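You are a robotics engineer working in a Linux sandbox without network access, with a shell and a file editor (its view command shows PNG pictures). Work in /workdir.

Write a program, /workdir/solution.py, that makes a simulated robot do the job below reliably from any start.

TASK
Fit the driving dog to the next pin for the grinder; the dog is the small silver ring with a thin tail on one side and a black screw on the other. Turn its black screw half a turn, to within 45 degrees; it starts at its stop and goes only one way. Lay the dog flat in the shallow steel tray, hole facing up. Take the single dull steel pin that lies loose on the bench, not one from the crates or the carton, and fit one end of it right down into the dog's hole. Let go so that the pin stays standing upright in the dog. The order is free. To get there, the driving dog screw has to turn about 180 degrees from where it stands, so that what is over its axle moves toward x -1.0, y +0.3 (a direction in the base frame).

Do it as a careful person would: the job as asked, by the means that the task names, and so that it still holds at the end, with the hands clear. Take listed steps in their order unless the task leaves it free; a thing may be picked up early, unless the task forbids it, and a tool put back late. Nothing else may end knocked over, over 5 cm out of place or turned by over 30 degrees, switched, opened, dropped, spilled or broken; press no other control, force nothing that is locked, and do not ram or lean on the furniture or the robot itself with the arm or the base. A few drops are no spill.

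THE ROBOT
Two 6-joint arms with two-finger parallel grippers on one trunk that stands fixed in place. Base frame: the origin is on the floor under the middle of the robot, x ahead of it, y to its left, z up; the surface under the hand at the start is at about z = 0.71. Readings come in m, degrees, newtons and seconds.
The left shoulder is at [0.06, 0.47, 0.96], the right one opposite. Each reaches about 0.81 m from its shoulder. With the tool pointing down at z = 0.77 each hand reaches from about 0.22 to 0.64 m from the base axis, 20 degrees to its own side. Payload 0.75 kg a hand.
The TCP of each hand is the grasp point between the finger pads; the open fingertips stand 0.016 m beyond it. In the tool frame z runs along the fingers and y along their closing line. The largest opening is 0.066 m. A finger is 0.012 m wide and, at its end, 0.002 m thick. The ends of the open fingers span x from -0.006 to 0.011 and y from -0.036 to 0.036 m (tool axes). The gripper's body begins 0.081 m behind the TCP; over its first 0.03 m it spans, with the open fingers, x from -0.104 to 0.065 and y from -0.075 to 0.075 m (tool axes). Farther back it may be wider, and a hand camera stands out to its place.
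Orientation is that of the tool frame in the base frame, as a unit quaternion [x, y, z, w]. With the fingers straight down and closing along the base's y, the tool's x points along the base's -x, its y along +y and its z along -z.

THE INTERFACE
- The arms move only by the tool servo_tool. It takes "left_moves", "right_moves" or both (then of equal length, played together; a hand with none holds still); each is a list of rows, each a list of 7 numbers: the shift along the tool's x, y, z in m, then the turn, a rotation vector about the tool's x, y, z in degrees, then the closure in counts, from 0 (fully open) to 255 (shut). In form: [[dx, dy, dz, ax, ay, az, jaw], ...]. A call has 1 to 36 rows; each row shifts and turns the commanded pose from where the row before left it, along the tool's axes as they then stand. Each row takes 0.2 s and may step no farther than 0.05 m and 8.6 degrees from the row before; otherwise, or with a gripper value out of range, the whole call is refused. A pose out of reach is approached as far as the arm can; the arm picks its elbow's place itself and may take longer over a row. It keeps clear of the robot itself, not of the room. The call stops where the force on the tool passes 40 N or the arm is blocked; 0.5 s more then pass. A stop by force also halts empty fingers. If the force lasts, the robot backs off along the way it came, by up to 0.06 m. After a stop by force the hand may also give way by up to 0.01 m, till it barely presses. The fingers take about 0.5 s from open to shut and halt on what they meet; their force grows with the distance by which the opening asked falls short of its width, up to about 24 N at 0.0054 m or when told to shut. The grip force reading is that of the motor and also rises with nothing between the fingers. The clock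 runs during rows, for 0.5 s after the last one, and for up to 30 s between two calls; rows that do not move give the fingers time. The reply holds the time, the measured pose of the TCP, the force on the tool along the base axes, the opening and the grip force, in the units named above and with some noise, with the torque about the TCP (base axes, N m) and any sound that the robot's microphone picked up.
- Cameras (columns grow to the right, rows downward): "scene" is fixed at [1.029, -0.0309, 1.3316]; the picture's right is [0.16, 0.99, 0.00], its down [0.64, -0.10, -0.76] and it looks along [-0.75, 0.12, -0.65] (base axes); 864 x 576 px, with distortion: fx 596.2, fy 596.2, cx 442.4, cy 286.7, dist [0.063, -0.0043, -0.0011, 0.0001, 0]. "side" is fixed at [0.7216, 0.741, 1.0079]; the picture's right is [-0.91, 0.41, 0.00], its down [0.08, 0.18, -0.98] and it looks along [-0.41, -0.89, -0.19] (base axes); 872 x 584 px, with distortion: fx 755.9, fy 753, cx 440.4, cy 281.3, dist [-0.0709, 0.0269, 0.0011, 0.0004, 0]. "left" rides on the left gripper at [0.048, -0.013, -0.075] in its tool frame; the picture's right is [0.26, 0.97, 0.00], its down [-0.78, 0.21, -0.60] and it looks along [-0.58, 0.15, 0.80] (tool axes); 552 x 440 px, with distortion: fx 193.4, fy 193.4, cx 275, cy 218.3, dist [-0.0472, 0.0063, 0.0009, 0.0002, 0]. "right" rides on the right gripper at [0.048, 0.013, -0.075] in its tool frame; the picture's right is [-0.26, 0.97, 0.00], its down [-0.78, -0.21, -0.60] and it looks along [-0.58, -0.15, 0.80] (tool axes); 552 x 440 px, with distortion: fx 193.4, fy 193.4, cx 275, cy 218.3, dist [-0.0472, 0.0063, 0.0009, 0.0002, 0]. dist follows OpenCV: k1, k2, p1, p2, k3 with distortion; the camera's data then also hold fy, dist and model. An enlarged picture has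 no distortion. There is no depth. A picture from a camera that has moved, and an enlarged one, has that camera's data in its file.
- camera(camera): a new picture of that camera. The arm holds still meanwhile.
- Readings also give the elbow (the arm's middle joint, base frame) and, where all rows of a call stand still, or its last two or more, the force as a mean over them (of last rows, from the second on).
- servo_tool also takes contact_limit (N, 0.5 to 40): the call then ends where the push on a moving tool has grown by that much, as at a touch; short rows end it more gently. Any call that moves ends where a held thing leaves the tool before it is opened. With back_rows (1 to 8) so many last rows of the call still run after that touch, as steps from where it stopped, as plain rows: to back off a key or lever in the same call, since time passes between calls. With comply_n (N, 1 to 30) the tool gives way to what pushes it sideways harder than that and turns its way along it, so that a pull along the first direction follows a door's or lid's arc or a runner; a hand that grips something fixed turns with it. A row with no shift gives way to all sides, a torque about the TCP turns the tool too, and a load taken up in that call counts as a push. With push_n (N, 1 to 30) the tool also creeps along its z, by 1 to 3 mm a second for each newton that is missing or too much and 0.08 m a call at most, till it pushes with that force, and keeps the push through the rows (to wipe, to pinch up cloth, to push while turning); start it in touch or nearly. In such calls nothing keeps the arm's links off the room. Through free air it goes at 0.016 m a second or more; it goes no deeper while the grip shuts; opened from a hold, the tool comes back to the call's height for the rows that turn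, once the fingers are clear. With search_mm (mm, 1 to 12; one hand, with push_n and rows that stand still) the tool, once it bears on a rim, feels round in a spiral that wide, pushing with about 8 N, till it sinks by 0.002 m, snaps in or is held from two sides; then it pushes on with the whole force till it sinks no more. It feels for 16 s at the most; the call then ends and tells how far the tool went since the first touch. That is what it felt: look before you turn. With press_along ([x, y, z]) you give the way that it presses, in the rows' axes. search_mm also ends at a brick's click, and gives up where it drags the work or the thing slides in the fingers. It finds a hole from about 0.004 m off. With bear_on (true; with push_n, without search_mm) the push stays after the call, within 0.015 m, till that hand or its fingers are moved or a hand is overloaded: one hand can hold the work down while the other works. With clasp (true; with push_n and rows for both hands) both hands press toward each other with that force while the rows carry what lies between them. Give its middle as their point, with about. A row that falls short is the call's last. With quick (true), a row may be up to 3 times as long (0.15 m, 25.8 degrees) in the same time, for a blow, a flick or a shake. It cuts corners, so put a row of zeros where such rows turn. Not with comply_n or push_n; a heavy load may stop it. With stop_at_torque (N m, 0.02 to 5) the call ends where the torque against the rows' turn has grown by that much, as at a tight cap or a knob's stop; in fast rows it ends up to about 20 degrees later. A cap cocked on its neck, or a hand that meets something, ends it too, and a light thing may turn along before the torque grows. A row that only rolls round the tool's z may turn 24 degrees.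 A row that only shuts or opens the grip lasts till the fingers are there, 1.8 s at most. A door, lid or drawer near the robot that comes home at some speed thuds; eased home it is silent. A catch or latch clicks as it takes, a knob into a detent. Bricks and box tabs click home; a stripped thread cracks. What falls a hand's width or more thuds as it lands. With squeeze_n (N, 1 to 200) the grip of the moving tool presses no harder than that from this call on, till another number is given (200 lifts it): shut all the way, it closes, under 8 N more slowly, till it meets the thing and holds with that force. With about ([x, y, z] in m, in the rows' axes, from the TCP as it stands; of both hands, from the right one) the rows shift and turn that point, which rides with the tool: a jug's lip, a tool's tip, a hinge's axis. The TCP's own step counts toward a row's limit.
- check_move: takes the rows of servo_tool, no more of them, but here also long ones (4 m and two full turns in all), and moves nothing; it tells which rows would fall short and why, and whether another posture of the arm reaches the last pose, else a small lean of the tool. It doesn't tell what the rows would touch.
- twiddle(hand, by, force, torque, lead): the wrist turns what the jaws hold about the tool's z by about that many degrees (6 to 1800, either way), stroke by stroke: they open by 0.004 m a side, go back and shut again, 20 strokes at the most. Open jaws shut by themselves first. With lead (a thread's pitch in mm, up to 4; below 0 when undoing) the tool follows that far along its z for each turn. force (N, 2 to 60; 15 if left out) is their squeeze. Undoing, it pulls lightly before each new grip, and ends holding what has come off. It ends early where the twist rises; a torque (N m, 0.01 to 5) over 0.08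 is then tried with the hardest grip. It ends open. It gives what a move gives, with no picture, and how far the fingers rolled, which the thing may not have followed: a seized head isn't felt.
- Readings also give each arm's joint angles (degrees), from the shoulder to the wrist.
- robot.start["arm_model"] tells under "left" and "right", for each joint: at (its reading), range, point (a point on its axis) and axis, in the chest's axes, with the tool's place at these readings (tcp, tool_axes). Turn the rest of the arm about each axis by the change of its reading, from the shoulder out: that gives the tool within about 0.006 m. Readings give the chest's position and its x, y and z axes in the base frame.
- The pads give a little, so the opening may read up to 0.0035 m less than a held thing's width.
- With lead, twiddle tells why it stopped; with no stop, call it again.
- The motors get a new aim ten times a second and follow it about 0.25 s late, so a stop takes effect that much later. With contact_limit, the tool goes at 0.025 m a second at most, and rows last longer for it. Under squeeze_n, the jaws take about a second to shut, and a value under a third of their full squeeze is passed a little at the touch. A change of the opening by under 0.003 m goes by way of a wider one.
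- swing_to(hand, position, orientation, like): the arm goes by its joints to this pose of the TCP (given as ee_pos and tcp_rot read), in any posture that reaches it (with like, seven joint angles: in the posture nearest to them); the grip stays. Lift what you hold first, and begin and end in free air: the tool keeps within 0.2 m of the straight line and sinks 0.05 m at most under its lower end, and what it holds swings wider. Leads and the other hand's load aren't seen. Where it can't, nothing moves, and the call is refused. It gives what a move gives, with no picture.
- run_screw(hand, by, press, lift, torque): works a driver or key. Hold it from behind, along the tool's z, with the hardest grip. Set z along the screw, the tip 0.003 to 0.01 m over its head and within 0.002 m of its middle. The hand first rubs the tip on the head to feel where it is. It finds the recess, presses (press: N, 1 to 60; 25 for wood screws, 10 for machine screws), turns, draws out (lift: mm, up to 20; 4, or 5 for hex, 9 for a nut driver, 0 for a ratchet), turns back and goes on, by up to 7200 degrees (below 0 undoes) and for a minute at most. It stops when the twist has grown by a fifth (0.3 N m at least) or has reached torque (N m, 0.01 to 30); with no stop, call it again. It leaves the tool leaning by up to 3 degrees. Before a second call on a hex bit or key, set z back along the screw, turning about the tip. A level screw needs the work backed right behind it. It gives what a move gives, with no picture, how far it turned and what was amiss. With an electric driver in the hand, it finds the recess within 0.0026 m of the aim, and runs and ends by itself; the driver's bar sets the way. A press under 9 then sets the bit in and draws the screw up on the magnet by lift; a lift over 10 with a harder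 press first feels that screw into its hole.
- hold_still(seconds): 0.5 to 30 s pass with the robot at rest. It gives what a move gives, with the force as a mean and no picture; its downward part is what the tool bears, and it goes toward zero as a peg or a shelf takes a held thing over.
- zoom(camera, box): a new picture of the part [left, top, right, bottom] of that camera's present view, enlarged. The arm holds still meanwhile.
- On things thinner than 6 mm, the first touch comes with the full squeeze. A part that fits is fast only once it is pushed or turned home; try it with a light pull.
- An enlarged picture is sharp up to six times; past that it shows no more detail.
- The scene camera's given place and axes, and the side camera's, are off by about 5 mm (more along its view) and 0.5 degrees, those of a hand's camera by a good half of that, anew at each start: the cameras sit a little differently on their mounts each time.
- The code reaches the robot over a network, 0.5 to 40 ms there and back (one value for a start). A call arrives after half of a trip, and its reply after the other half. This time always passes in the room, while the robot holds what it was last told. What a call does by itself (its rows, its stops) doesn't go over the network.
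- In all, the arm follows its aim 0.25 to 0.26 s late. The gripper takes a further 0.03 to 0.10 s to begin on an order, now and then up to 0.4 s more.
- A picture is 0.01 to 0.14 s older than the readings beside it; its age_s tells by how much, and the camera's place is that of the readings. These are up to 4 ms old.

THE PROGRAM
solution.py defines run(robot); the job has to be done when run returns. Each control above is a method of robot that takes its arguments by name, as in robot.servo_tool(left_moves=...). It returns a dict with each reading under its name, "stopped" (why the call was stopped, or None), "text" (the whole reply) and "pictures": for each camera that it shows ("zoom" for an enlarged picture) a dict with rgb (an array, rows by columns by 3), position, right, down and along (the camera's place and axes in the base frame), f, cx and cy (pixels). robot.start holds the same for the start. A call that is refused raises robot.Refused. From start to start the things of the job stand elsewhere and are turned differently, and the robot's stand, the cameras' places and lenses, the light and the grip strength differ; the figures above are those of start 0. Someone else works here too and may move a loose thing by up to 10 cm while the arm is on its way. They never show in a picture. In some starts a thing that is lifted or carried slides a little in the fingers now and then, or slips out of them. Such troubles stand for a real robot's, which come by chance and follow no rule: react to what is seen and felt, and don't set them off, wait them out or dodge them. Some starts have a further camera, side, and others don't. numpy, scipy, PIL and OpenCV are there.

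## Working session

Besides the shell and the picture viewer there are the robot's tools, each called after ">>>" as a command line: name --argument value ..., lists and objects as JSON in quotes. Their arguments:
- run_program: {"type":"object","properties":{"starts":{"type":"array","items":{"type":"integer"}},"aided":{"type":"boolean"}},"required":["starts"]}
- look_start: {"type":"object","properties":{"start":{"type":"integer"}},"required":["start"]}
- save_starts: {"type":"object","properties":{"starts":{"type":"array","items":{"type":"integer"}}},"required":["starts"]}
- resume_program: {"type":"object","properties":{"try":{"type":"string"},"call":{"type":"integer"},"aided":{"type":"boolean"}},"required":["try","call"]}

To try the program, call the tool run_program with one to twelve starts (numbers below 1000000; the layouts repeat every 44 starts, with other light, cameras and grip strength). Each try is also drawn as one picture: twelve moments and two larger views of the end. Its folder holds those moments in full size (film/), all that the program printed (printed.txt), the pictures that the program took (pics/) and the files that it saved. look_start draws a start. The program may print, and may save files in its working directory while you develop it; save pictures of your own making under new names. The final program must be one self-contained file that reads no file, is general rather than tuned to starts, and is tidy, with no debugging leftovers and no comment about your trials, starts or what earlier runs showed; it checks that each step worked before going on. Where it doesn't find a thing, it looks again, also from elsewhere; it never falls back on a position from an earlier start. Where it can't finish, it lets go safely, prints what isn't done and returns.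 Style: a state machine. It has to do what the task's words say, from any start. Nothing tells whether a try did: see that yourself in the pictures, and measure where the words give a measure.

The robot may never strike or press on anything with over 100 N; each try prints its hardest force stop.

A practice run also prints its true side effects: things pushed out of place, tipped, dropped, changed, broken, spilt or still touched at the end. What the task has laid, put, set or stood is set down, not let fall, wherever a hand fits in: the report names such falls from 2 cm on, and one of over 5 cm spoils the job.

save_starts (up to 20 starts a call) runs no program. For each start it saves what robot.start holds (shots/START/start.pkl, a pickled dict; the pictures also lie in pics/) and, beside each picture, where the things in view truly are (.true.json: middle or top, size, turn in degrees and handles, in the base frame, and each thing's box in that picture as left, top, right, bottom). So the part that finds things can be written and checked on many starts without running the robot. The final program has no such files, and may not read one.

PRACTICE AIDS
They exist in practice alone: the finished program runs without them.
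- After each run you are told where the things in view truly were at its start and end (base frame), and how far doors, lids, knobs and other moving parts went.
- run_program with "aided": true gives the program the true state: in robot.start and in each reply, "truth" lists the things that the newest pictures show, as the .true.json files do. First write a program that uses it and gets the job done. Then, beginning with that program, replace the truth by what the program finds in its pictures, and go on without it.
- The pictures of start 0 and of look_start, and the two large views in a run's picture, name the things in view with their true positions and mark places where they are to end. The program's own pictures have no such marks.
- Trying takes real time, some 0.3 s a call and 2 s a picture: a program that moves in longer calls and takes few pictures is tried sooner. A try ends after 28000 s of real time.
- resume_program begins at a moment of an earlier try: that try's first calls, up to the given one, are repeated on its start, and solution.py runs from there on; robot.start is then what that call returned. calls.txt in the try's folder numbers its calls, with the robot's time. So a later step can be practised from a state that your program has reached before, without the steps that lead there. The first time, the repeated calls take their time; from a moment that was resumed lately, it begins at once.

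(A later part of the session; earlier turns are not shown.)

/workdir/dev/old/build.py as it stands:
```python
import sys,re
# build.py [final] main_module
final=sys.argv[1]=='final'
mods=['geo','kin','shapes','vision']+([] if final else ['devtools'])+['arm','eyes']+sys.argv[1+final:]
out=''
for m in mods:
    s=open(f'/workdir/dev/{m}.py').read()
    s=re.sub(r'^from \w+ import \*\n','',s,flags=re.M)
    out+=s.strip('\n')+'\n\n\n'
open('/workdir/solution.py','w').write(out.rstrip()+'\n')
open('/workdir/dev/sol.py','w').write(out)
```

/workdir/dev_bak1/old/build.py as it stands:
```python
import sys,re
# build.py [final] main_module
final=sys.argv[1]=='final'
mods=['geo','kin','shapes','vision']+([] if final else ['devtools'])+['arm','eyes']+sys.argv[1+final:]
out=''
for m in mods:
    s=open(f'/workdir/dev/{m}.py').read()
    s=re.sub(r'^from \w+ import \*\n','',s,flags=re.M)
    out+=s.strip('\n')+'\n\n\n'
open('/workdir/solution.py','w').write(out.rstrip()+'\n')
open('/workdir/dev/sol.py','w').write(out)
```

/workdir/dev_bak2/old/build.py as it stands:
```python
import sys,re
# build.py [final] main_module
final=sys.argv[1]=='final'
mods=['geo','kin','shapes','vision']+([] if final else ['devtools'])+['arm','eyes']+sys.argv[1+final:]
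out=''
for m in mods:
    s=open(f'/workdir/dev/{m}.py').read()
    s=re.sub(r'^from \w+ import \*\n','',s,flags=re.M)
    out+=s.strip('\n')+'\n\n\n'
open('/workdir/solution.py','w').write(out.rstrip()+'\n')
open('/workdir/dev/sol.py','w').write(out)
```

>>> run_program --starts '[12,27,29,30,31,32,33,34,35,36,37,38]' --aided true

```text
start 12: the program ran to its end; ended at 385 s after 161 calls; force stops 0; side effects: none; picture: runs/046_start12/film.png
truly, at the start (base frame, m): driving dog screw middle [0.319, 0.028, 0.717], turned to 0.0 degrees (shut 0.0, open 450.0); driving dog middle [0.311, -0.016, 0.717], turned 80.0 degrees; steel tray top [0.508, -0.029, 0.713], turned 175.0 degrees; unground steel pin middle [0.238, -0.189, 0.716], turned -97.0 degrees; driving dog bore top [0.314, 0.0, 0.71], turned 60.0 degrees; steel tray middle [0.508, -0.029, 0.722], turned 175.0 degrees; tool drawer middle [0.415, -0.15, 0.607], slid to 0.0 (shut 0.0, open 0.3); supplies drawer middle [0.415, 0.35, 0.607], slid to 0.0 (shut 0.0, open 0.3)
truly, at the end (base frame, m): driving dog screw middle [0.522, -0.026, 0.721], turned to 180.4 degrees (shut 0.0, open 450.0); driving dog middle [0.477, -0.026, 0.721], turned 0.0 degrees; steel tray top [0.508, -0.029, 0.713], turned 175.0 degrees; unground steel pin middle [0.493, -0.026, 0.789], turned 143.0 degrees; driving dog bore top [0.493, -0.026, 0.714], turned -20.0 degrees; red reject bin middle [0.63, -0.44, 0.772], turned -90.0 degrees; grey pin crate middle [0.668, 0.689, 0.858], turned 97.0 degrees
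truly, parts that move: driving dog screw turns from 0 (shut) to 450 (open) degrees: 0 at the start, 0 to 180.4 on the way, 180.4 at the end; tool drawer slides from 0 (shut) to 300 (open) mm: 0 at the start, 0 to 0 on the way, 0 at the end; supplies drawer slides from 0 (shut) to 300 (open) mm: 0 at the start, 0 to 0 on the way, 0 at the end; screw tip slides from 0 (shut) to 1 (open) mm: 0.5 at the start, 0.5 to 0.5 on the way, 0.5 at the end; comparator arm turns from 0 (shut) to 100 (open) degrees: 100 at the start, 100 to 100 on the way, 100 at the end
Done: the screw is turned by 180 degrees and the pin stands in the dog, in the tray.

start 27: the program ran to its end; ended at 345 s after 137 calls; force stops 0; side effects: none; picture: runs/046_start27/film.png
truly, at the start (base frame, m): driving dog screw middle [0.349, -0.146, 0.717], turned to 0.0 degrees (shut 0.0, open 450.0); driving dog middle [0.305, -0.136, 0.717], turned -13.0 degrees; steel tray top [0.557, -0.15, 0.713], turned -179.0 degrees; unground steel pin middle [0.411, -0.233, 0.716], turned 104.0 degrees; driving dog bore top [0.321, -0.14, 0.71], turned -33.0 degrees; steel tray middle [0.557, -0.15, 0.722], turned -179.0 degrees; red reject bin middle [0.68, -0.49, 0.772], turned -90.0 degrees; tool drawer middle [0.465, -0.2, 0.607], slid to 0.0 (shut 0.0, open 0.3); index card middle [0.79, -0.26, 0.711], turned -90.0 degrees
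truly, at the end (base frame, m): driving dog screw middle [0.548, -0.173, 0.721], turned to 180.3 degrees (shut 0.0, open 450.0); driving dog middle [0.506, -0.158, 0.721], turned -21.0 degrees; steel tray top [0.557, -0.15, 0.713], turned -179.0 degrees; unground steel pin middle [0.521, -0.163, 0.789], turned 28.0 degrees; driving dog bore top [0.521, -0.163, 0.714], turned -41.0 degrees; red reject bin middle [0.68, -0.49, 0.772], turned -90.0 degrees; steel tray middle [0.557, -0.15, 0.722], turned -179.0 degrees
truly, parts that move: driving dog screw turns from 0 (shut) to 450 (open) degrees: 0 at the start, 0 to 180.4 on the way, 180.3 at the end; tool drawer slides from 0 (shut) to 300 (open) mm: 0 at the start, 0 to 0 on the way, 0 at the end; supplies drawer slides from 0 (shut) to 300 (open) mm: 0 at the start, 0 to 0 on the way, 0 at the end; screw tip slides from 0 (shut) to 1 (open) mm: 0.5 at the start, 0.5 to 0.5 on the way, 0.5 at the end
GRIP: the dog doesn't show where it was
Done: the screw is turned by 180 degrees and the pin stands in the dog, in the tray.

start 29: the program ran to its end; ended at 371 s after 155 calls; force stops 0; side effects: none; picture: runs/046_start29/film.png
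truly, at the start (base frame, m): driving dog screw middle [0.304, 0.037, 0.717], turned to 0.0 degrees (shut 0.0, open 450.0); driving dog middle [0.26, 0.031, 0.717], turned 7.0 degrees; steel tray top [0.486, -0.046, 0.713], turned 145.0 degrees; unground steel pin middle [0.338, -0.168, 0.716], turned -84.0 degrees; driving dog bore top [0.276, 0.033, 0.71], turned -13.0 degrees; steel tray middle [0.486, -0.046, 0.722], turned 145.0 degrees; supplies drawer middle [0.415, 0.35, 0.607], slid to 0.0 (shut 0.0, open 0.3); red reject bin middle [0.63, -0.44, 0.772], turned -90.0 degrees; index card middle [0.74, -0.21, 0.711], turned -90.0 degrees; rubber stamp middle [0.75, -0.07, 0.749], turned 90.0 degrees
truly, at the end (base frame, m): driving dog screw middle [0.501, -0.031, 0.721], turned to 177.7 degrees (shut 0.0, open 450.0); driving dog middle [0.456, -0.037, 0.721], turned 7.0 degrees; steel tray top [0.486, -0.046, 0.713], turned 145.0 degrees; unground steel pin middle [0.472, -0.034, 0.789], turned 165.0 degrees; driving dog bore top [0.472, -0.035, 0.714], turned -13.0 degrees; red reject bin middle [0.63, -0.44, 0.772], turned -90.0 degrees; grey pin crate middle [0.668, 0.689, 0.858], turned 97.0 degrees
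truly, parts that move: driving dog screw turns from 0 (shut) to 450 (open) degrees: 0 at the start, 0 to 177.7 on the way, 177.7 at the end; supplies drawer slides from 0 (shut) to 300 (open) mm: 0 at the start, 0 to 0 on the way, 0 at the end; tool drawer slides from 0 (shut) to 300 (open) mm: 0 at the start, 0 to 0 on the way, 0 at the end; screw tip slides from 0 (shut) to 1 (open) mm: 0.5 at the start, 0.5 to 0.5 on the way, 0.5 at the end; comparator plunger slides from 0 (shut) to 5 (open) mm: -0 at the start, -0 to -0 on the way, -0 at the end
TURN_SCREW: the free hand can't reach the screw
Done: the screw is turned by 180 degrees and the pin stands in the dog, in the tray.

start 30: the program ran to its end; ended at 374 s after 156 calls; force stops 0; side effects: none; picture: runs/046_start30/film.png
truly, at the start (base frame, m): driving dog screw middle [0.373, 0.045, 0.717], turned to 0.0 degrees (shut 0.0, open 450.0); driving dog middle [0.417, 0.055, 0.717], turned -168.0 degrees; steel tray top [0.648, 0.069, 0.713], turned 122.0 degrees; unground steel pin middle [0.497, -0.155, 0.716], turned 7.0 degrees; driving dog bore top [0.401, 0.051, 0.71], turned 172.0 degrees; steel tray middle [0.648, 0.069, 0.722], turned 122.0 degrees; tool drawer middle [0.565, -0.1, 0.607], slid to 0.0 (shut 0.0, open 0.3); supplies drawer middle [0.565, 0.4, 0.607], slid to 0.0 (shut 0.0, open 0.3)
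truly, at the end (base frame, m): driving dog screw middle [0.621, 0.064, 0.721], turned to 182.7 degrees (shut 0.0, open 450.0); driving dog middle [0.62, 0.109, 0.721], turned -88.0 degrees; steel tray top [0.648, 0.069, 0.713], turned 122.0 degrees; unground steel pin middle [0.62, 0.092, 0.789], turned 25.0 degrees; driving dog bore top [0.62, 0.092, 0.714], turned -108.0 degrees; red reject bin middle [0.78, -0.39, 0.772], turned -90.0 degrees
truly, parts that move: driving dog screw turns from 0 (shut) to 450 (open) degrees: 0 at the start, 0 to 182.7 on the way, 182.7 at the end; tool drawer slides from 0 (shut) to 300 (open) mm: 0 at the start, 0 to 0 on the way, 0 at the end; supplies drawer slides from 0 (shut) to 300 (open) mm: 0 at the start, 0 to 0 on the way, 0 at the end; screw tip slides from 0 (shut) to 1 (open) mm: 0.5 at the start, 0.5 to 0.5 on the way, 0.5 at the end; comparator plunger slides from 0 (shut) to 5 (open) mm: -0 at the start, -0 to -0 on the way, -0 at the end
Done: the screw is turned by 180 degrees and the pin stands in the dog, in the tray.

start 31: the program ran to its end; ended at 386 s after 158 calls; force stops 0; side effects: none; picture: runs/046_start31/film.png
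truly, at the start (base frame, m): driving dog screw middle [0.44, 0.037, 0.717], turned to 0.0 degrees (shut 0.0, open 450.0); driving dog middle [0.439, 0.081, 0.717], turned -88.0 degrees; steel tray top [0.548, -0.116, 0.713], turned 137.0 degrees; unground steel pin middle [0.354, -0.111, 0.716], turned 77.0 degrees; driving dog bore top [0.439, 0.065, 0.71], turned -108.0 degrees; steel tray middle [0.548, -0.116, 0.722], turned 137.0 degrees; tool drawer middle [0.465, -0.15, 0.607], slid to 0.0 (shut 0.0, open 0.3); supplies drawer middle [0.465, 0.35, 0.607], slid to 0.0 (shut 0.0, open 0.3)
truly, at the end (base frame, m): driving dog screw middle [0.553, -0.088, 0.721], turned to 181.4 degrees (shut 0.0, open 450.0); driving dog middle [0.508, -0.09, 0.721], turned 3.0 degrees; steel tray top [0.548, -0.116, 0.713], turned 137.0 degrees; unground steel pin middle [0.524, -0.09, 0.789], turned 63.0 degrees; driving dog bore top [0.524, -0.09, 0.714], turned -17.0 degrees; red reject bin middle [0.68, -0.44, 0.772], turned -90.0 degrees; grey pin crate middle [0.718, 0.689, 0.858], turned 97.0 degrees; steel tray middle [0.548, -0.116, 0.722], turned 137.0 degrees
truly, parts that move: driving dog screw turns from 0 (shut) to 450 (open) degrees: 0 at the start, 0 to 181.4 on the way, 181.4 at the end; tool drawer slides from 0 (shut) to 300 (open) mm: 0 at the start, 0 to 0 on the way, 0 at the end; supplies drawer slides from 0 (shut) to 300 (open) mm: 0 at the start, 0 to 0 on the way, 0 at the end; screw tip slides from 0 (shut) to 1 (open) mm: 0.5 at the start, 0.5 to 0.5 on the way, 0.5 at the end
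Done: the screw is turned by 180 degrees and the pin stands in the dog, in the tray.

start 32: the program ran to its end; ended at 379 s after 150 calls; force stops 0; side effects: none; picture: runs/046_start32/film.png
truly, at the start (base frame, m): driving dog screw middle [0.415, 0.096, 0.717], turned to 0.0 degrees (shut 0.0, open 450.0); driving dog middle [0.455, 0.074, 0.717], turned 152.0 degrees; steel tray top [0.632, 0.137, 0.713], turned 36.0 degrees; unground steel pin middle [0.355, -0.096, 0.716], turned -97.0 degrees; driving dog bore top [0.44, 0.082, 0.71], turned 132.0 degrees; steel tray middle [0.632, 0.137, 0.722], turned 36.0 degrees; tool drawer middle [0.465, 0.0, 0.607], slid to 0.0 (shut 0.0, open 0.3); supplies drawer middle [0.465, 0.5, 0.607], slid to 0.0 (shut 0.0, open 0.3)
truly, at the end (base frame, m): driving dog screw middle [0.632, 0.111, 0.721], turned to 178.1 degrees (shut 0.0, open 450.0); driving dog middle [0.588, 0.117, 0.721], turned -9.0 degrees; steel tray top [0.632, 0.137, 0.713], turned 36.0 degrees; unground steel pin middle [0.604, 0.115, 0.789], turned -7.0 degrees; driving dog bore top [0.604, 0.115, 0.714], turned -29.0 degrees; red reject bin middle [0.68, -0.29, 0.772], turned -90.0 degrees
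truly, parts that move: driving dog screw turns from 0 (shut) to 450 (open) degrees: 0 at the start, 0 to 178.1 on the way, 178.1 at the end; tool drawer slides from 0 (shut) to 300 (open) mm: 0 at the start, 0 to 0 on the way, 0 at the end; supplies drawer slides from 0 (shut) to 300 (open) mm: 0 at the start, 0 to 0 on the way, 0 at the end; screw tip slides from 0 (shut) to 1 (open) mm: 0.5 at the start, 0.5 to 0.5 on the way, 0.5 at the end; comparator plunger slides from 0 (shut) to 5 (open) mm: -0 at the start, -0 to -0 on the way, -0 at the end; comparator arm turns from 0 (shut) to 100 (open) degrees: 100 at the start, 100 to 100 on the way, 100 at the end; comparator needle turns from -140 (shut) to 140 (open) degrees: -135 at the start, -135 to -135 on the way, -135 at the end
Done: the screw is turned by 180 degrees and the pin stands in the dog, in the tray.

start 33: the program ran to its end; ended at 439 s after 187 calls; force stops 0; side effects: none; picture: runs/046_start33/film.png
truly, at the start (base frame, m): driving dog screw middle [0.448, 0.054, 0.717], turned to 0.0 degrees (shut 0.0, open 450.0); driving dog middle [0.453, 0.098, 0.717], turned -96.0 degrees; steel tray top [0.576, 0.331, 0.713], turned -45.0 degrees; unground steel pin middle [0.458, -0.047, 0.716], turned 30.0 degrees; driving dog bore top [0.451, 0.082, 0.71], turned -116.0 degrees; steel tray middle [0.576, 0.331, 0.722], turned -45.0 degrees; tool drawer middle [0.541, 0.046, 0.607], slid to 0.0 (shut 0.0, open 0.3); rubber stamp middle [0.721, 0.339, 0.749], turned 135.0 degrees; comparator plunger middle [0.658, 0.559, 0.879], slid to -0.0 (shut 0.0, open 0.005)
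truly, at the end (base frame, m): driving dog screw middle [0.556, 0.328, 0.721], turned to 181.6 degrees (shut 0.0, open 450.0); driving dog middle [0.55, 0.372, 0.721], turned -83.0 degrees; steel tray top [0.576, 0.331, 0.713], turned -45.0 degrees; unground steel pin middle [0.552, 0.356, 0.789], turned 103.0 degrees; driving dog bore top [0.552, 0.356, 0.714], turned -103.0 degrees; comparator plunger middle [0.658, 0.559, 0.879], slid to -0.0 (shut 0.0, open 0.005); steel tray middle [0.576, 0.331, 0.722], turned -45.0 degrees; comparator arm middle [0.7, 0.601, 0.867], turned to 100.0 degrees (shut 0.0, open 100.0); rubber stamp middle [0.721, 0.339, 0.749], turned 135.0 degrees
truly, parts that move: driving dog screw turns from 0 (shut) to 450 (open) degrees: 0 at the start, 0 to 181.7 on the way, 181.6 at the end; tool drawer slides from 0 (shut) to 300 (open) mm: 0 at the start, 0 to 0 on the way, 0 at the end; comparator plunger slides from 0 (shut) to 5 (open) mm: -0 at the start, -0 to -0 on the way, -0 at the end; screw tip slides from 0 (shut) to 1 (open) mm: 0.5 at the start, 0.5 to 0.5 on the way, 0.5 at the end; comparator arm turns from 0 (shut) to 100 (open) degrees: 100 at the start, 100 to 100 on the way, 100 at the end
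GRIP: the dog doesn't show where it was
Done: the screw is turned by 180 degrees and the pin stands in the dog, in the tray.

start 34: the program ran to its end; ended at 388 s after 161 calls; force stops 0; side effects: none; picture: runs/046_start34/film.png
truly, at the start (base frame, m): driving dog screw middle [0.366, -0.01, 0.717], turned to 0.0 degrees (shut 0.0, open 450.0); driving dog middle [0.393, -0.046, 0.717], turned 127.0 degrees; steel tray top [0.619, -0.092, 0.713], turned -88.0 degrees; unground steel pin middle [0.345, -0.134, 0.716], turned 158.0 degrees; driving dog bore top [0.383, -0.033, 0.71], turned 107.0 degrees; tool drawer middle [0.415, -0.15, 0.607], slid to 0.0 (shut 0.0, open 0.3); steel tray middle [0.619, -0.092, 0.722], turned -88.0 degrees; supplies drawer middle [0.415, 0.35, 0.607], slid to 0.0 (shut 0.0, open 0.3)
truly, at the end (base frame, m): driving dog screw middle [0.644, -0.093, 0.721], turned to 181.4 degrees (shut 0.0, open 450.0); driving dog middle [0.604, -0.113, 0.721], turned 26.0 degrees; steel tray top [0.619, -0.092, 0.713], turned -88.0 degrees; unground steel pin middle [0.618, -0.105, 0.789], turned -94.0 degrees; driving dog bore top [0.619, -0.105, 0.714], turned 6.0 degrees; red reject bin middle [0.63, -0.44, 0.772], turned -90.0 degrees; grey pin crate middle [0.668, 0.689, 0.858], turned 97.0 degrees
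truly, parts that move: driving dog screw turns from 0 (shut) to 450 (open) degrees: 0 at the start, 0 to 181.4 on the way, 181.4 at the end; tool drawer slides from 0 (shut) to 300 (open) mm: 0 at the start, 0 to 0 on the way, 0 at the end; supplies drawer slides from 0 (shut) to 300 (open) mm: 0 at the start, 0 to 0 on the way, 0 at the end; screw tip slides from 0 (shut) to 1 (open) mm: 0.5 at the start, 0.5 to 0.5 on the way, 0.5 at the end; comparator plunger slides from 0 (shut) to 5 (open) mm: -0 at the start, -0 to -0 on the way, -0 at the end; comparator arm turns from 0 (shut) to 100 (open) degrees: 100 at the start, 100 to 100 on the way, 100 at the end
LAY_DOG: the right arm was stopped: stopped in row 12 (right hand): the held thing left the tool; the commanded pose is now the measured one
Done: the screw is turned by 180 degrees and the pin stands in the dog, in the tray.

start 35: the program ran to its end; ended at 336 s after 141 calls; force stops 0; side effects: none; picture: runs/046_start35/film.png
truly, at the start (base frame, m): driving dog screw middle [0.268, -0.019, 0.717], turned to 0.0 degrees (shut 0.0, open 450.0); driving dog middle [0.27, -0.063, 0.717], turned 93.0 degrees; steel tray top [0.577, -0.047, 0.713], turned -9.0 degrees; unground steel pin middle [0.29, -0.257, 0.716], turned -170.0 degrees; driving dog bore top [0.269, -0.047, 0.71], turned 73.0 degrees; red reject bin middle [0.63, -0.49, 0.772], turned -90.0 degrees; steel tray middle [0.577, -0.047, 0.722], turned -9.0 degrees; tool drawer middle [0.415, -0.2, 0.607], slid to 0.0 (shut 0.0, open 0.3); index card middle [0.74, -0.26, 0.711], turned -90.0 degrees; supplies drawer middle [0.415, 0.3, 0.607], slid to 0.0 (shut 0.0, open 0.3); rubber stamp middle [0.75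, -0.12, 0.749], turned 90.0 degrees; ink pad middle [0.82, -0.42, 0.718], turned 180.0 degrees
truly, at the end (base frame, m): driving dog screw middle [0.565, -0.023, 0.721], turned to 180.5 degrees (shut 0.0, open 450.0); driving dog middle [0.528, -0.049, 0.721], turned 34.0 degrees; steel tray top [0.577, -0.047, 0.713], turned -9.0 degrees; unground steel pin middle [0.542, -0.039, 0.789], turned -29.0 degrees; driving dog bore top [0.542, -0.039, 0.714], turned 14.0 degrees; ground steel pin middle [0.684, 0.542, 0.822], turned -173.0 degrees; ground steel pin middle [0.682, 0.555, 0.822], turned -173.0 degrees; red reject bin middle [0.63, -0.49, 0.772], turned -90.0 degrees; ground steel pin middle [0.68, 0.567, 0.822], turned -173.0 degrees; grey pin crate middle [0.668, 0.639, 0.858], turned 97.0 degrees; ground steel pin middle [0.673, 0.647, 0.832], turned 7.0 degrees; ground steel pin middle [0.671, 0.659, 0.832], turned 7.0 degrees; lower grey crate middle [0.668, 0.639, 0.761], turned 97.0 degrees
truly, parts that move: driving dog screw turns from 0 (shut) to 450 (open) degrees: 0 at the start, 0 to 180.5 on the way, 180.5 at the end; tool drawer slides from 0 (shut) to 300 (open) mm: 0 at the start, 0 to 0 on the way, 0 at the end; supplies drawer slides from 0 (shut) to 300 (open) mm: 0 at the start, 0 to 0 on the way, 0 at the end; screw tip slides from 0 (shut) to 1 (open) mm: 0.5 at the start, 0.5 to 0.5 on the way, 0.5 at the end; comparator plunger slides from 0 (shut) to 5 (open) mm: -0 at the start, -0 to -0 on the way, -0 at the end; comparator arm turns from 0 (shut) to 100 (open) degrees: 100 at the start, 100 to 100 on the way, 100 at the end
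GRIP: the dog doesn't show where it was
Done: the screw is turned by 180 degrees and the pin stands in the dog, in the tray.

start 36: the program ran to its end; ended at 303 s after 125 calls; force stops 0; side effects: none; picture: runs/046_start36/film.png
truly, at the start (base frame, m): driving dog screw middle [0.296, -0.016, 0.717], turned to 0.0 degrees (shut 0.0, open 450.0); driving dog middle [0.28, -0.059, 0.717], turned 71.0 degrees; steel tray top [0.56, 0.029, 0.713], turned -154.0 degrees; unground steel pin middle [0.428, -0.195, 0.716], turned 45.0 degrees; driving dog bore top [0.286, -0.043, 0.71], turned 51.0 degrees; steel tray middle [0.56, 0.029, 0.722], turned -154.0 degrees; red reject bin middle [0.63, -0.44, 0.772], turned -90.0 degrees; index card middle [0.74, -0.21, 0.711], turned -90.0 degrees; supplies drawer middle [0.415, 0.35, 0.607], slid to 0.0 (shut 0.0, open 0.3); rubber stamp middle [0.75, -0.07, 0.749], turned 90.0 degrees
truly, at the end (base frame, m): driving dog screw middle [0.554, -0.017, 0.721], turned to 180.8 degrees (shut 0.0, open 450.0); driving dog middle [0.51, -0.011, 0.721], turned -8.0 degrees; steel tray top [0.56, 0.029, 0.713], turned -154.0 degrees; unground steel pin middle [0.526, -0.013, 0.789], turned -98.0 degrees; driving dog bore top [0.526, -0.013, 0.714], turned -28.0 degrees; red reject bin middle [0.63, -0.44, 0.772], turned -90.0 degrees; ground steel pin middle [0.685, 0.568, 0.822], turned -173.0 degrees; ground steel pin middle [0.684, 0.58, 0.822], turned -173.0 degrees; ground steel pin middle [0.684, 0.592, 0.822], turned -173.0 degrees; ground steel pin middle [0.682, 0.605, 0.822], turned -173.0 degrees; grey pin crate middle [0.668, 0.689, 0.858], turned 97.0 degrees
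truly, parts that move: driving dog screw turns from 0 (shut) to 450 (open) degrees: 0 at the start, 0 to 180.8 on the way, 180.8 at the end; supplies drawer slides from 0 (shut) to 300 (open) mm: 0 at the start, 0 to 0 on the way, 0 at the end; screw tip slides from 0 (shut) to 1 (open) mm: 0.5 at the start, 0.5 to 0.5 on the way, 0.5 at the end; comparator plunger slides from 0 (shut) to 5 (open) mm: -0 at the start, -0 to -0 on the way, -0 at the end; comparator arm turns from 0 (shut) to 100 (open) degrees: 100 at the start, 100 to 100 on the way, 100 at the end; comparator needle turns from -140 (shut) to 140 (open) degrees: -135 at the start, -135 to -135 on the way, -135 at the end
Done: the screw is turned by 180 degrees and the pin stands in the dog, in the tray.

start 37: the program ran to its end; ended at 298 s after 123 calls; force stops 0; side effects: none; picture: runs/046_start37/film.png
truly, at the start (base frame, m): driving dog screw middle [0.339, 0.108, 0.717], turned to 0.0 degrees (shut 0.0, open 450.0); driving dog middle [0.313, 0.072, 0.717], turned 55.0 degrees; steel tray top [0.581, -0.037, 0.713], turned 7.0 degrees; unground steel pin middle [0.327, -0.133, 0.716], turned -10.0 degrees; driving dog bore top [0.323, 0.085, 0.71], turned 35.0 degrees; steel tray middle [0.581, -0.037, 0.722], turned 7.0 degrees; rubber stamp middle [0.75, -0.07, 0.749], turned 90.0 degrees; index card middle [0.74, -0.21, 0.711], turned -90.0 degrees; red reject bin middle [0.63, -0.44, 0.772], turned -90.0 degrees
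truly, at the end (base frame, m): driving dog screw middle [0.573, -0.023, 0.721], turned to 180.5 degrees (shut 0.0, open 450.0); driving dog middle [0.536, -0.047, 0.721], turned 33.0 degrees; steel tray top [0.581, -0.037, 0.713], turned 7.0 degrees; unground steel pin middle [0.549, -0.038, 0.789], turned 8.0 degrees; driving dog bore top [0.55, -0.038, 0.714], turned 13.0 degrees; red reject bin middle [0.63, -0.44, 0.772], turned -90.0 degrees; grey pin crate middle [0.668, 0.689, 0.858], turned 97.0 degrees
truly, parts that move: driving dog screw turns from 0 (shut) to 450 (open) degrees: 0 at the start, 0 to 180.5 on the way, 180.5 at the end; screw tip slides from 0 (shut) to 1 (open) mm: 0.5 at the start, 0.5 to 0.5 on the way, 0.5 at the end; comparator plunger slides from 0 (shut) to 5 (open) mm: -0 at the start, -0 to -0 on the way, -0 at the end; comparator arm turns from 0 (shut) to 100 (open) degrees: 100 at the start, 100 to 100 on the way, 100 at the end
Done: the screw is turned by 180 degrees and the pin stands in the dog, in the tray.

start 38: the program ran to its end; ended at 406 s after 163 calls; force stops 0; side effects: none; picture: runs/046_start38/film.png
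truly, at the start (base frame, m): driving dog screw middle [0.419, 0.073, 0.717], turned to 0.0 degrees (shut 0.0, open 450.0); driving dog middle [0.413, 0.029, 0.717], turned 82.0 degrees; steel tray top [0.59, 0.065, 0.713], turned 135.0 degrees; unground steel pin middle [0.404, -0.122, 0.716], turned -115.0 degrees; driving dog bore top [0.415, 0.045, 0.71], turned 62.0 degrees; steel tray middle [0.59, 0.065, 0.722], turned 135.0 degrees; tool drawer middle [0.465, -0.15, 0.607], slid to 0.0 (shut 0.0, open 0.3); supplies drawer middle [0.465, 0.35, 0.607], slid to 0.0 (shut 0.0, open 0.3)
truly, at the end (base frame, m): driving dog screw middle [0.582, 0.038, 0.721], turned to 181.3 degrees (shut 0.0, open 450.0); driving dog middle [0.55, 0.07, 0.721], turned -45.0 degrees; steel tray top [0.59, 0.065, 0.713], turned 135.0 degrees; unground steel pin middle [0.561, 0.058, 0.789], turned -125.0 degrees; driving dog bore top [0.562, 0.058, 0.714], turned -65.0 degrees; red reject bin middle [0.68, -0.44, 0.772], turned -90.0 degrees; grey pin crate middle [0.718, 0.689, 0.858], turned 97.0 degrees
truly, parts that move: driving dog screw turns from 0 (shut) to 450 (open) degrees: 0 at the start, 0 to 181.3 on the way, 181.3 at the end; tool drawer slides from 0 (shut) to 300 (open) mm: 0 at the start, 0 to 0 on the way, 0 at the end; supplies drawer slides from 0 (shut) to 300 (open) mm: 0 at the start, 0 to 0 on the way, 0 at the end; screw tip slides from 0 (shut) to 1 (open) mm: 0.5 at the start, 0.5 to 0.5 on the way, 0.5 at the end; comparator arm turns from 0 (shut) to 100 (open) degrees: 100 at the start, 100 to 100 on the way, 100 at the end
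GRIP: the dog doesn't show where it was
Done: the screw is turned by 180 degrees and the pin stands in the dog, in the tray.
```

```bash
cd /workdir; ls; ls dev; wc -l dev/{geo,kin,shapes,vision,devtools,arm,eyes,plan,job}.py; cat dev/build.py
```

```text
dev
dev_bak1
dev_bak2
ins.sh
lg.sh
mont.py
pics
runs
shots
solution.py
start0
tools_list.py
__pycache__
arm.py
arm0.py
build.py
ck.py
dbg.py
devtools.py
ds.py
ed.py
exp1.py
exp10.py
exp2.py
exp3.py
exp4.py
exp5.py
exp6.py
exp7.py
exp8.py
exp9.py
eyes.py
geo.py
job.py
kin.py
o0
o1
old
p.txt
p0.txt
p1.txt
pl.sh
plan.py
r25.pkl
shapes.py
sol.py
sol_old.py
t1.py
t10.py
t11.py
t12.py
t13.py
t14.py
t15.py
t16.py
t17.py
t18.py
t19.py
t2.py
t20.py
t21.py
t22.py
t23.py
t24.py
t25.py
t26.py
t27.py
t28.py
t29.py
t3.py
t30.py
t4.py
t5.py
t6.py
t7.py
t8.py
t9.py
tplan.py
vision.py
vw.py
   87 dev/geo.py
   87 dev/kin.py
  187 dev/shapes.py
  237 dev/vision.py
  129 dev/devtools.py
  165 dev/arm.py
  240 dev/eyes.py
  257 dev/plan.py
  418 dev/job.py
 1807 total
"""build.py [final] [stop=STATE] [ck=FILE] [exp=MODULE]"""
import sys,re,base64,zlib,ast
final='final' in sys.argv
opt=dict(a.split('=') for a in sys.argv[1:] if '=' in a)
mods=['geo','kin','shapes','vision']+([] if final else ['devtools'])+['arm','eyes','plan','job']+([opt['exp']] if 'exp' in opt else [])
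out='';imports=set()
for m in mods:
    s=open(f'/workdir/dev/{m}.py').read()
    s=re.sub(r'^from \w+ import \*\n','',s,flags=re.M)
    if final:
        imports|=set(re.findall(r'^(?:from|import) .*$',s,flags=re.M))
        s=re.sub(r'^(?:from|import) .*\n','',s,flags=re.M)
        s=re.sub(r'^ *(trace|show|report|record)\(.*\n','',s,flags=re.M)
        s=re.sub(r'^.*# dev\n','',s,flags=re.M)
    out+=s.strip('\n')+'\n\n\n'
if final:
    third=sorted((i for i in imports if re.search('cv2|numpy|scipy',i)),key=lambda i:(i[0]=='f',i))
    std=sorted(imports-set(third),key=lambda i:(i[0]=='f',i))
    out=open('/workdir/dev/head.txt').read()+'\n'+'\n'.join(std)+'\n\n'+'\n'.join(third)+'\n\n'+out
    ast.parse(out)
else:
    open('/workdir/dev/sol.py','w').write(out)
    out+='def run(robot):\n    _dev.update(robot=_Counted(robot), stop=%r)\n'%opt.get('stop')
    if 'ck' in opt:
        out+='    import base64, zlib\n    job, state = _restore(zlib.decompress(base64.b64decode(%r)))\n'%base64.b64encode(zlib.compress(open(opt['ck'],'rb').read()))
    else:
        out+='    job, state = Job(_dev["robot"]), State.PREPARE\n'
    out+='    with suppress(StopIteration):\n        '+('experiment(job, state)' if 'exp' in opt else 'job.run(state)')+'\n'
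open('/workdir/solution.py','w').write(out.rstrip()+'\n')
```

```bash
cd /workdir; cat dev/job.py
```

```text
from plan import *
from collections import Counter
from contextlib import suppress
from enum import Enum

# --------------------------------------------------------------------------- the job

State = Enum("State", "PREPARE SURVEY CHOOSE REACH GRIP SET_ASIDE OFFER_SCREW TURN_SCREW LAY_DOG AIM_PIN LINE_UP "
                      "ENTER SEAT RELEASE INSPECT RETAKE FINISH RECOVER GIVE_UP DONE")


class Job:
    """The state machine. Each state is the method of its name and returns the next state."""

    HALF_TURN = 180
    PARK = np.array([10., 5, 85, 0, 85, 0])
    MOST_SETBACKS, MOST_VISITS = 7, 50

    def __init__(self, robot):
        self.arms = {side: Arm(robot, side) for side in ("left", "right")}
        self.arms["left"].partner, self.arms["right"].partner = self.arms["right"], self.arms["left"]
        self.world = World(self.arms, View.of(robot.start["pictures"]["scene"]))
        self.eyes = Eyes(robot, self.arms, self.world)
        self.planner = Planner(self.arms, self.world)
        self.troubles = (Setback, robot.Refused)
        self.turned, self.releases, self.pin_stands = 0.0, [], False
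        self.pick = self.bearing = self.mouth = None

    def run(self, state=State.PREPARE):
        visits, setbacks = Counter(), Counter()
        while state is not State.DONE:
            visits[state] += 1
            if visits[state] > self.MOST_VISITS or max(setbacks.values(), default=0) > self.MOST_SETBACKS:
                state = State.GIVE_UP
            report(self, state)
            try:
                state = getattr(self, state.name.lower())()
            except self.troubles as trouble:
                print(f"{state.name}: {trouble}")
                trace("SETBACK", state.name, trouble)
                setbacks[state] += 1
                self.planner.variety = 2 * (setbacks[state] - 1)
                state = State.RECOVER

    # What is known

    @property
    def holder(self):
        return next((arm for arm in self.arms.values() if arm.load), None)

    @property
    def screw_turned(self):
        return self.turned > self.HALF_TURN - 15

    @property
    def dog_laid(self):
        return DOG in self.world.resting and self.world.in_tray(apply(self.world.resting[DOG], DOG.core), 0.004)

    @property
    def pin_released(self):
        return PIN in self.world.resting and angle(self.world.resting[PIN][:3, 0], -EZ) < 45

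    @property
    def wanted(self):
        return PIN if self.screw_turned and self.dog_laid else DOG

    @property
    def missing(self):
        return [model for model in (TRAY, DOG, PIN) if model not in [*self.world.resting, *self.eyes.loads]]

    @property
    def foot(self):
        """The held pin's lower end, in mm from the mouth of the hole: toward the screw, aside and up."""
        return 1000 * apply(inv(self.mouth) @ self.holder.held, PIN.HALF * EX)

    # Shared steps

    def travel(self, arm, joints):
        if abs(joints - arm.joints).max() > 2:
            arm.anchor()
            arm.land(self.planner.route(arm, joints), 0.7 if arm.load else 1.0)
            trace("   travel", arm.side, joints, "miss", arm.joints - joints)
        if abs(joints - arm.joints).max() > 20:
            raise Setback(f"the {arm.side} arm did not arrive")

    def park(self, *arms):
        for arm in arms:
            if not arm.load:
                self.travel(arm, self.PARK)

    def watch(self, arm, target, elevation):
        """Bring an empty hand's camera to bear on a point, if that can be done."""
        viewpoint = None if arm.load else self.planner.viewpoint(arm, target, elevation)
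        if viewpoint:
            self.travel(arm, viewpoint.joints)
        return bool(viewpoint)

    def lookouts(self):
        """The cameras to search with: first as they stand, then with the arms out of the way, then from close by."""
        yield from ("scene", "left", "right")
        self.park(*self.arms.values())
        yield "scene"
        for x, y in ((0.4, 0.1), (0.55, 0.25), (0.6, -0.05), (0.32, 0.3)):
            for arm in self.arms.values():
                self.park(arm.partner)
                if self.watch(arm, np.array([x, y * np.sign(arm.chain.shoulder[1]), self.world.bench]), 65):
                    yield arm.side

    def confirm(self, model, *cameras):
        if not any(self.eyes.look(camera, model) for camera in cameras):
            self.world.forget(model)
            raise Setback(f"the {model.name} doesn't show where it was")

    def look_closer(self, model):
        place = self.world.resting[model][:3, 3]
        arm = min(self.arms.values(), key=lambda arm: np.linalg.norm(arm.chain.shoulder - place))
        self.park(arm.partner)
        self.watch(arm, place, 65)
        self.confirm(model, arm.side)

    def seize(self, arm, model):
        arm.set_opening(0)
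        del self.world.resting[model]
        if not arm.grips(model.WIDTH):
            raise Setback(f"the fingers shut to {arm.opening:.4f} m, which isn't the {model.name}'s width")
        arm.load = model

    def check_load(self, arm):
        """See how the load now sits in the fingers."""
        fit = self.eyes.examine(arm.side, arm.load, arm.held, 3, 3)
        if fit:
            grasp = inv(arm.pose) @ fit.pose
            arm.grasp = squared(grasp) if arm.load is PIN else grasp

    def put_down(self, arm, place):
        model = arm.load
        self.check_load(arm)
        arm.settle(raised(place, 0.01) @ inv(arm.grasp), 0.0015)
        self.check_load(arm)
        for depth in (0.002, 0.005, 0.008, 0.011):
            arm.line(raised(place, -depth) @ inv(arm.grasp), free=False)
            trace("   put", offset(place, arm.held))
            if (arm.held - place)[2, 3] > 0.0025 - depth:
                break
        self.world.assume(model, self.world.lying(model, arm.held), 4)
        arm.withdraw(0.08)
        self.confirm(model, arm.side, "scene")

    def standing(self, foot, lean):
        """The tool's pose that has the pin's foot at a place, counted as in foot, and its top leaning toward the screw."""
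        place = apply(self.mouth, np.array(foot) / 1000)
        return upright(place, self.bearing, lean, heading(self.mouth[:3, 0])) @ inv(self.holder.grasp)

    def rub(self, ahead, aside, lean, press):
        self.holder.rub(self.standing((ahead, aside, self.foot[2]), lean), press)
        trace("      rub", ahead, aside, lean, *where(self))

    def regauge(self, doubt, end=PIN.HALF):
        """Correct by sight where the hole is in the holding arm's reckoning, and how the pin stands in its fingers."""
        arm, astray = self.holder, pose(self.world.hole - self.mouth[:3, 3])
        gauged = self.eyes.gauge(astray @ arm.held, end, doubt)
        if gauged is None:
            raise Setback("no camera shows the pin and the dog together")
        shift = apply(arm.held, PIN.HALF * EX) - apply(gauged, PIN.HALF * EX)
        self.mouth[:3, 3] = self.world.hole + shift
        arm.grasp = inv(arm.pose) @ pose(shift) @ gauged

    # States

    def prepare(self):
        unplaced = [arm for arm in self.arms.values() if not self.eyes.fit_mount(arm)]
        self.park(*unplaced)
        if not all([self.eyes.fit_mount(arm) for arm in unplaced]):
            raise Setback("a hand's camera doesn't show its fingertips; its given place has to do")
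        return State.SURVEY

    def survey(self):
        if not self.missing:
            return State.CHOOSE
        for camera in self.lookouts():
            self.eyes.find(camera, self.missing)
            if not self.missing:
                for arm in self.arms.values():
                    if arm.aim is None:
                        self.eyes.look(arm.side, TRAY)
                return State.CHOOSE
        raise Setback("not found: " + ", ".join(model.name for model in self.missing))

    def choose(self):
        if not self.holder:
            return State.REACH
        if self.holder.load is not self.wanted or not self.pick.working:
            return State.SET_ASIDE
        if self.wanted is PIN:
            return State.AIM_PIN
        return State.LAY_DOG if self.screw_turned else State.OFFER_SCREW

    def reach(self):
        model = self.wanted
        pick = self.planner.pick(model)
        if not pick:
            self.look_closer(model)
            pick = self.planner.pick(model)
        if not pick:
            self.world.forget(model)
            raise Setback(f"no hand can take the {model.name} where it lies")
        self.pick = pick
        trace("   pick", pick.arm.side, pick.model.name, pick.working, round(pick.cost, 1), pick.joints, pick.grip[:3, 2], 1000 * pick.grip[:3, 3])
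        self.park(pick.arm.partner)
        self.travel(pick.arm, pick.joints)
        self.confirm(model, pick.arm.side)
        return State.GRIP

    def grip(self):
        arm, model = self.pick.arm, self.pick.model
        planned = self.world.resting[model] @ self.pick.grip
        cost, joints = self.planner.picking(arm, model, planned[None])
        if np.isinf(cost[0]) or abs(joints[0] - arm.joints).max() > 40:
            return State.REACH
        arm.set_opening(model.WIDTH + SPARE)
        arm.settle(approach(planned)[1], 0.002)
        self.confirm(model, arm.side)
        lying = self.world.resting[model]
        if gap(lying @ self.pick.grip, planned)[0] > 0.005:
            return State.GRIP
        arm.settle(lying @ self.pick.grip, tries=3)
        trace("   at", offset(arm.pose, lying @ self.pick.grip))
        self.seize(arm, model)
        self.world.vacated.append((model, lying))
        grasp = inv(arm.pose) @ lying
        arm.grasp = squared(grasp) if model is PIN else grasp
        arm.line(raised(arm.pose, LIFT))
        self.check_load(arm)
        return State.CHOOSE

    def set_aside(self):
        arm = self.holder
        onward = self.planner.onward(arm.load) if arm.load is self.wanted else [0, 0]
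        spot = self.planner.put(arm, *self.planner.spots(arm.load, onward))
        if not spot:
            raise Setback(f"no place to put the {arm.load.name} down")
        self.park(arm.partner)
        self.travel(arm, spot[1])
        self.put_down(arm, spot[0])
        return State.CHOOSE

    def offer_screw(self):
        meeting = self.planner.meeting(self.holder, self.HALF_TURN - self.turned)
        if not meeting:
            return State.SET_ASIDE
        self.park(self.holder.partner)
        self.travel(self.holder, meeting.joints)
        self.check_load(self.holder)
        trace("   meeting", 1000 * self.holder.held[:3, 3], self.holder.held[:3, 0])
        return State.TURN_SCREW

    def turn_screw(self):
        holder, turner = self.holder, self.holder.partner
        dog, degrees = holder.held, self.HALF_TURN - self.turned
        cost, joints, rolls = self.planner.turning(turner, dog[None], degrees)
        best = cheapest(cost[0], joints[0])
        if not best:
            raise Setback("the free hand can't reach the screw")
        roll = rolls[best.index]
        self.travel(turner, best.joints)
        for scatter, stance, opening in (((18, 3), on_screw(roll + 90, 0.02), WIDEST), ((3, 1.5), on_screw(roll, 0.02), 0.035),
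                                         ((2, 0.2), on_screw(roll), 0.035), ((1, 0.2), on_screw(roll), 0)):
            fit = self.eyes.examine(turner.side, DOG, dog, *scatter)
            if fit:
                dog = fit.pose
            elif turner.opening > 0.05:
                raise Setback("the free hand's camera doesn't show the screw")
            turner.settle(dog @ stance, 0.0015 if opening else 0.0007)
            turner.set_opening(opening)
        if not turner.grips(2 * DOG.HEAD):
            raise Setback("the fingers missed the screw's head")
        for share in (0.25, 0.5, 0.75, 1):
            before = inv(holder.pose) @ turner.pose
            try:
                turner.line(dog @ on_screw(roll + share * degrees), free=False)
            finally:
                if holder.grips(DOG.WIDTH):
                    self.turned += rotvec(inv(before) @ inv(holder.pose) @ turner.pose)[2]
            trace("   turned", round(self.turned, 1), turner.opening, holder.opening, truth_text(turner.reply.get("truth")))
            if not turner.grips(2 * DOG.HEAD):
                raise Setback("the fingers came off the screw's head")
        turner.withdraw(0.05)
        return State.CHOOSE

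    def lay_dog(self):
        arm = self.holder
        self.park(arm.partner)
        self.check_load(arm)
        berth = self.planner.put(arm, *self.planner.berths())
        if not berth:
            return State.SET_ASIDE
        within_tray = inv(self.world.resting[TRAY]) @ berth[0]
        trace("   berth", 1000 * within_tray[:3, 3], heading(within_tray[:3, 0]))
        self.travel(arm, berth[1])
        self.confirm(TRAY, arm.side, "scene")
        berth = self.planner.put(arm, (self.world.resting[TRAY] @ within_tray)[None], 0)
        if not berth or abs(berth[1] - arm.joints).max() > 20:
            return State.LAY_DOG
        arm.line(raised(berth[0], 0.03) @ inv(arm.grasp))
        self.put_down(arm, berth[0])
        return State.CHOOSE

    def aim_pin(self):
        arm, hole, screw = self.holder, self.world.hole, self.world.screw
        cost, joints, ways = self.planner.inserting(arm, hole[None], arm.grasp[None], screw)
        best = cheapest(cost[0, :, 0], joints[0, :, 0])
        if not best:
            return State.SET_ASIDE
        self.park(arm.partner)
        self.travel(arm, best.joints)
        self.watch(arm.partner, hole, 38)
        self.confirm(TRAY, arm.partner.side, "scene", arm.side)
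        if not any([self.eyes.look(camera, DOG) for camera in (arm.partner.side, "scene", arm.side)]):
            self.confirm(DOG, arm.partner.side)
        if np.linalg.norm(self.world.hole - hole) > 0.015 or abs(wrap(self.world.screw - screw)) > 15 or not self.dog_laid:
            return State.CHOOSE
        self.check_load(arm)
        self.bearing, self.mouth = ways[best.index][0], flat(*self.world.hole, ways[best.index][1])
        return State.LINE_UP

    def line_up(self):
        self.holder.settle(self.standing((0, 0, 26), LEAN), 0.003)
        self.regauge((8, 8, 6))
        for _ in range(3):
            self.holder.settle(self.standing((-3, 0, 13), LEAN), 0.002)
            self.regauge((2, 2, 0.7))
            if np.linalg.norm(self.foot - (-3, 0, 13)) < 4:
                return State.ENTER
        raise Setback("the pin doesn't come over the hole")

    def enter(self):
        """Dip the low edge of the leaning pin into the hole, and rub on till the hole has centred it."""
        self.holder.settle(self.standing((-3, 0, 4), LEAN))
        trace("      hover", *where(self))
        self.holder.line(self.standing((-3, 0, 0.5), LEAN), free=False)
        for ahead, aside in ((-2.5, 0), (-1.5, 0), (-0.5, 0), (0.5, 0), (-0.5, 1), (-0.5, -1), (1.5, 0), (-0.5, 2), (-0.5, -2)):
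            self.rub(ahead, aside, LEAN, 1.5)
            if ahead > -1 and self.foot[2] < -3.5:
                break
        return State.SEAT

    def seat(self):
        """Right the pin as it sinks. The lean keeps its foot away from the screw's tip, which stands into the hole."""
        for lean in (11, 8, 5, 3, 1, 0, -1.5, 0, 1.5, 0):
            before = self.foot[2]
            self.rub(0, 0, lean, 2.5)
            if self.foot[2] > -1.5 or (lean == 0 and before - 0.7 < self.foot[2] < -12):
                break
        if self.foot[2] < -9:
            self.regauge((5, 5, 5), -PIN.HALF)
        if self.foot[2] > -9 or np.linalg.norm(self.foot[:2]) > 8:
            raise Setback("the pin has not gone down the hole")
        return State.RELEASE

    def release(self):
        self.releases.append(self.holder.pose)
        self.world.assume(PIN, upright(self.world.hole - 2 * DOG.REST * EZ, self.bearing), 0)
        self.holder.withdraw(0.05)
        return State.INSPECT

    def inspect(self):
        seated = self.world.resting[PIN]
        gauged = self.eyes.gauge(seated, -PIN.HALF, (5, 5, 5))
        if gauged is None:
            self.world.forget(PIN)
            raise Setback("the pin doesn't show standing in the dog")
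        trace("   stands", offset(seated, gauged))
        self.pin_stands = (gauged - seated)[2, 3] < 0.0035
        if self.pin_stands:
            return State.FINISH
        return State.RETAKE if len(self.releases) < 3 else State.GIVE_UP

    def retake(self):
        self.pick.arm.settle(self.releases[-1])
        self.seize(self.pick.arm, PIN)
        return State.SEAT

    def finish(self):
        self.park(self.pick.arm.partner, self.pick.arm)
        print(f"Done: the screw is turned by {self.turned:.0f} degrees and the pin stands in the dog, in the tray.")
        return State.DONE

    def recover(self):
        for arm in self.arms.values():
            if arm.load and arm.opening < 0.004:
                arm.load = None
        for arm in self.arms.values():
            if not arm.load and arm.jaw:
                arm.withdraw(0.04)
        if arm := self.holder:
            lowest = apply(arm.held, arm.load.core)[:, 2].min() - self.world.bench
            if lowest < 0.03:
                arm.line(raised(arm.pose, LIFT - lowest), free=False)
        if self.pin_stands:
            return State.FINISH
        return State.INSPECT if self.pin_released else State.SURVEY

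    def give_up(self):
        with suppress(*self.troubles):
            self.recover()
        with suppress(*self.troubles):
            if self.holder:
                self.set_aside()
        with suppress(*self.troubles):
            self.park(*self.arms.values())
        left = {"turning the screw": self.screw_turned, "laying the dog in the tray": self.dog_laid,
                "standing the pin in the dog": self.pin_stands}
        print("Stopped. Not done:", ", ".join(step for step, done in left.items() if not done) or "parking the arms")
        return State.DONE


def run(robot):
    Job(robot).run()
```

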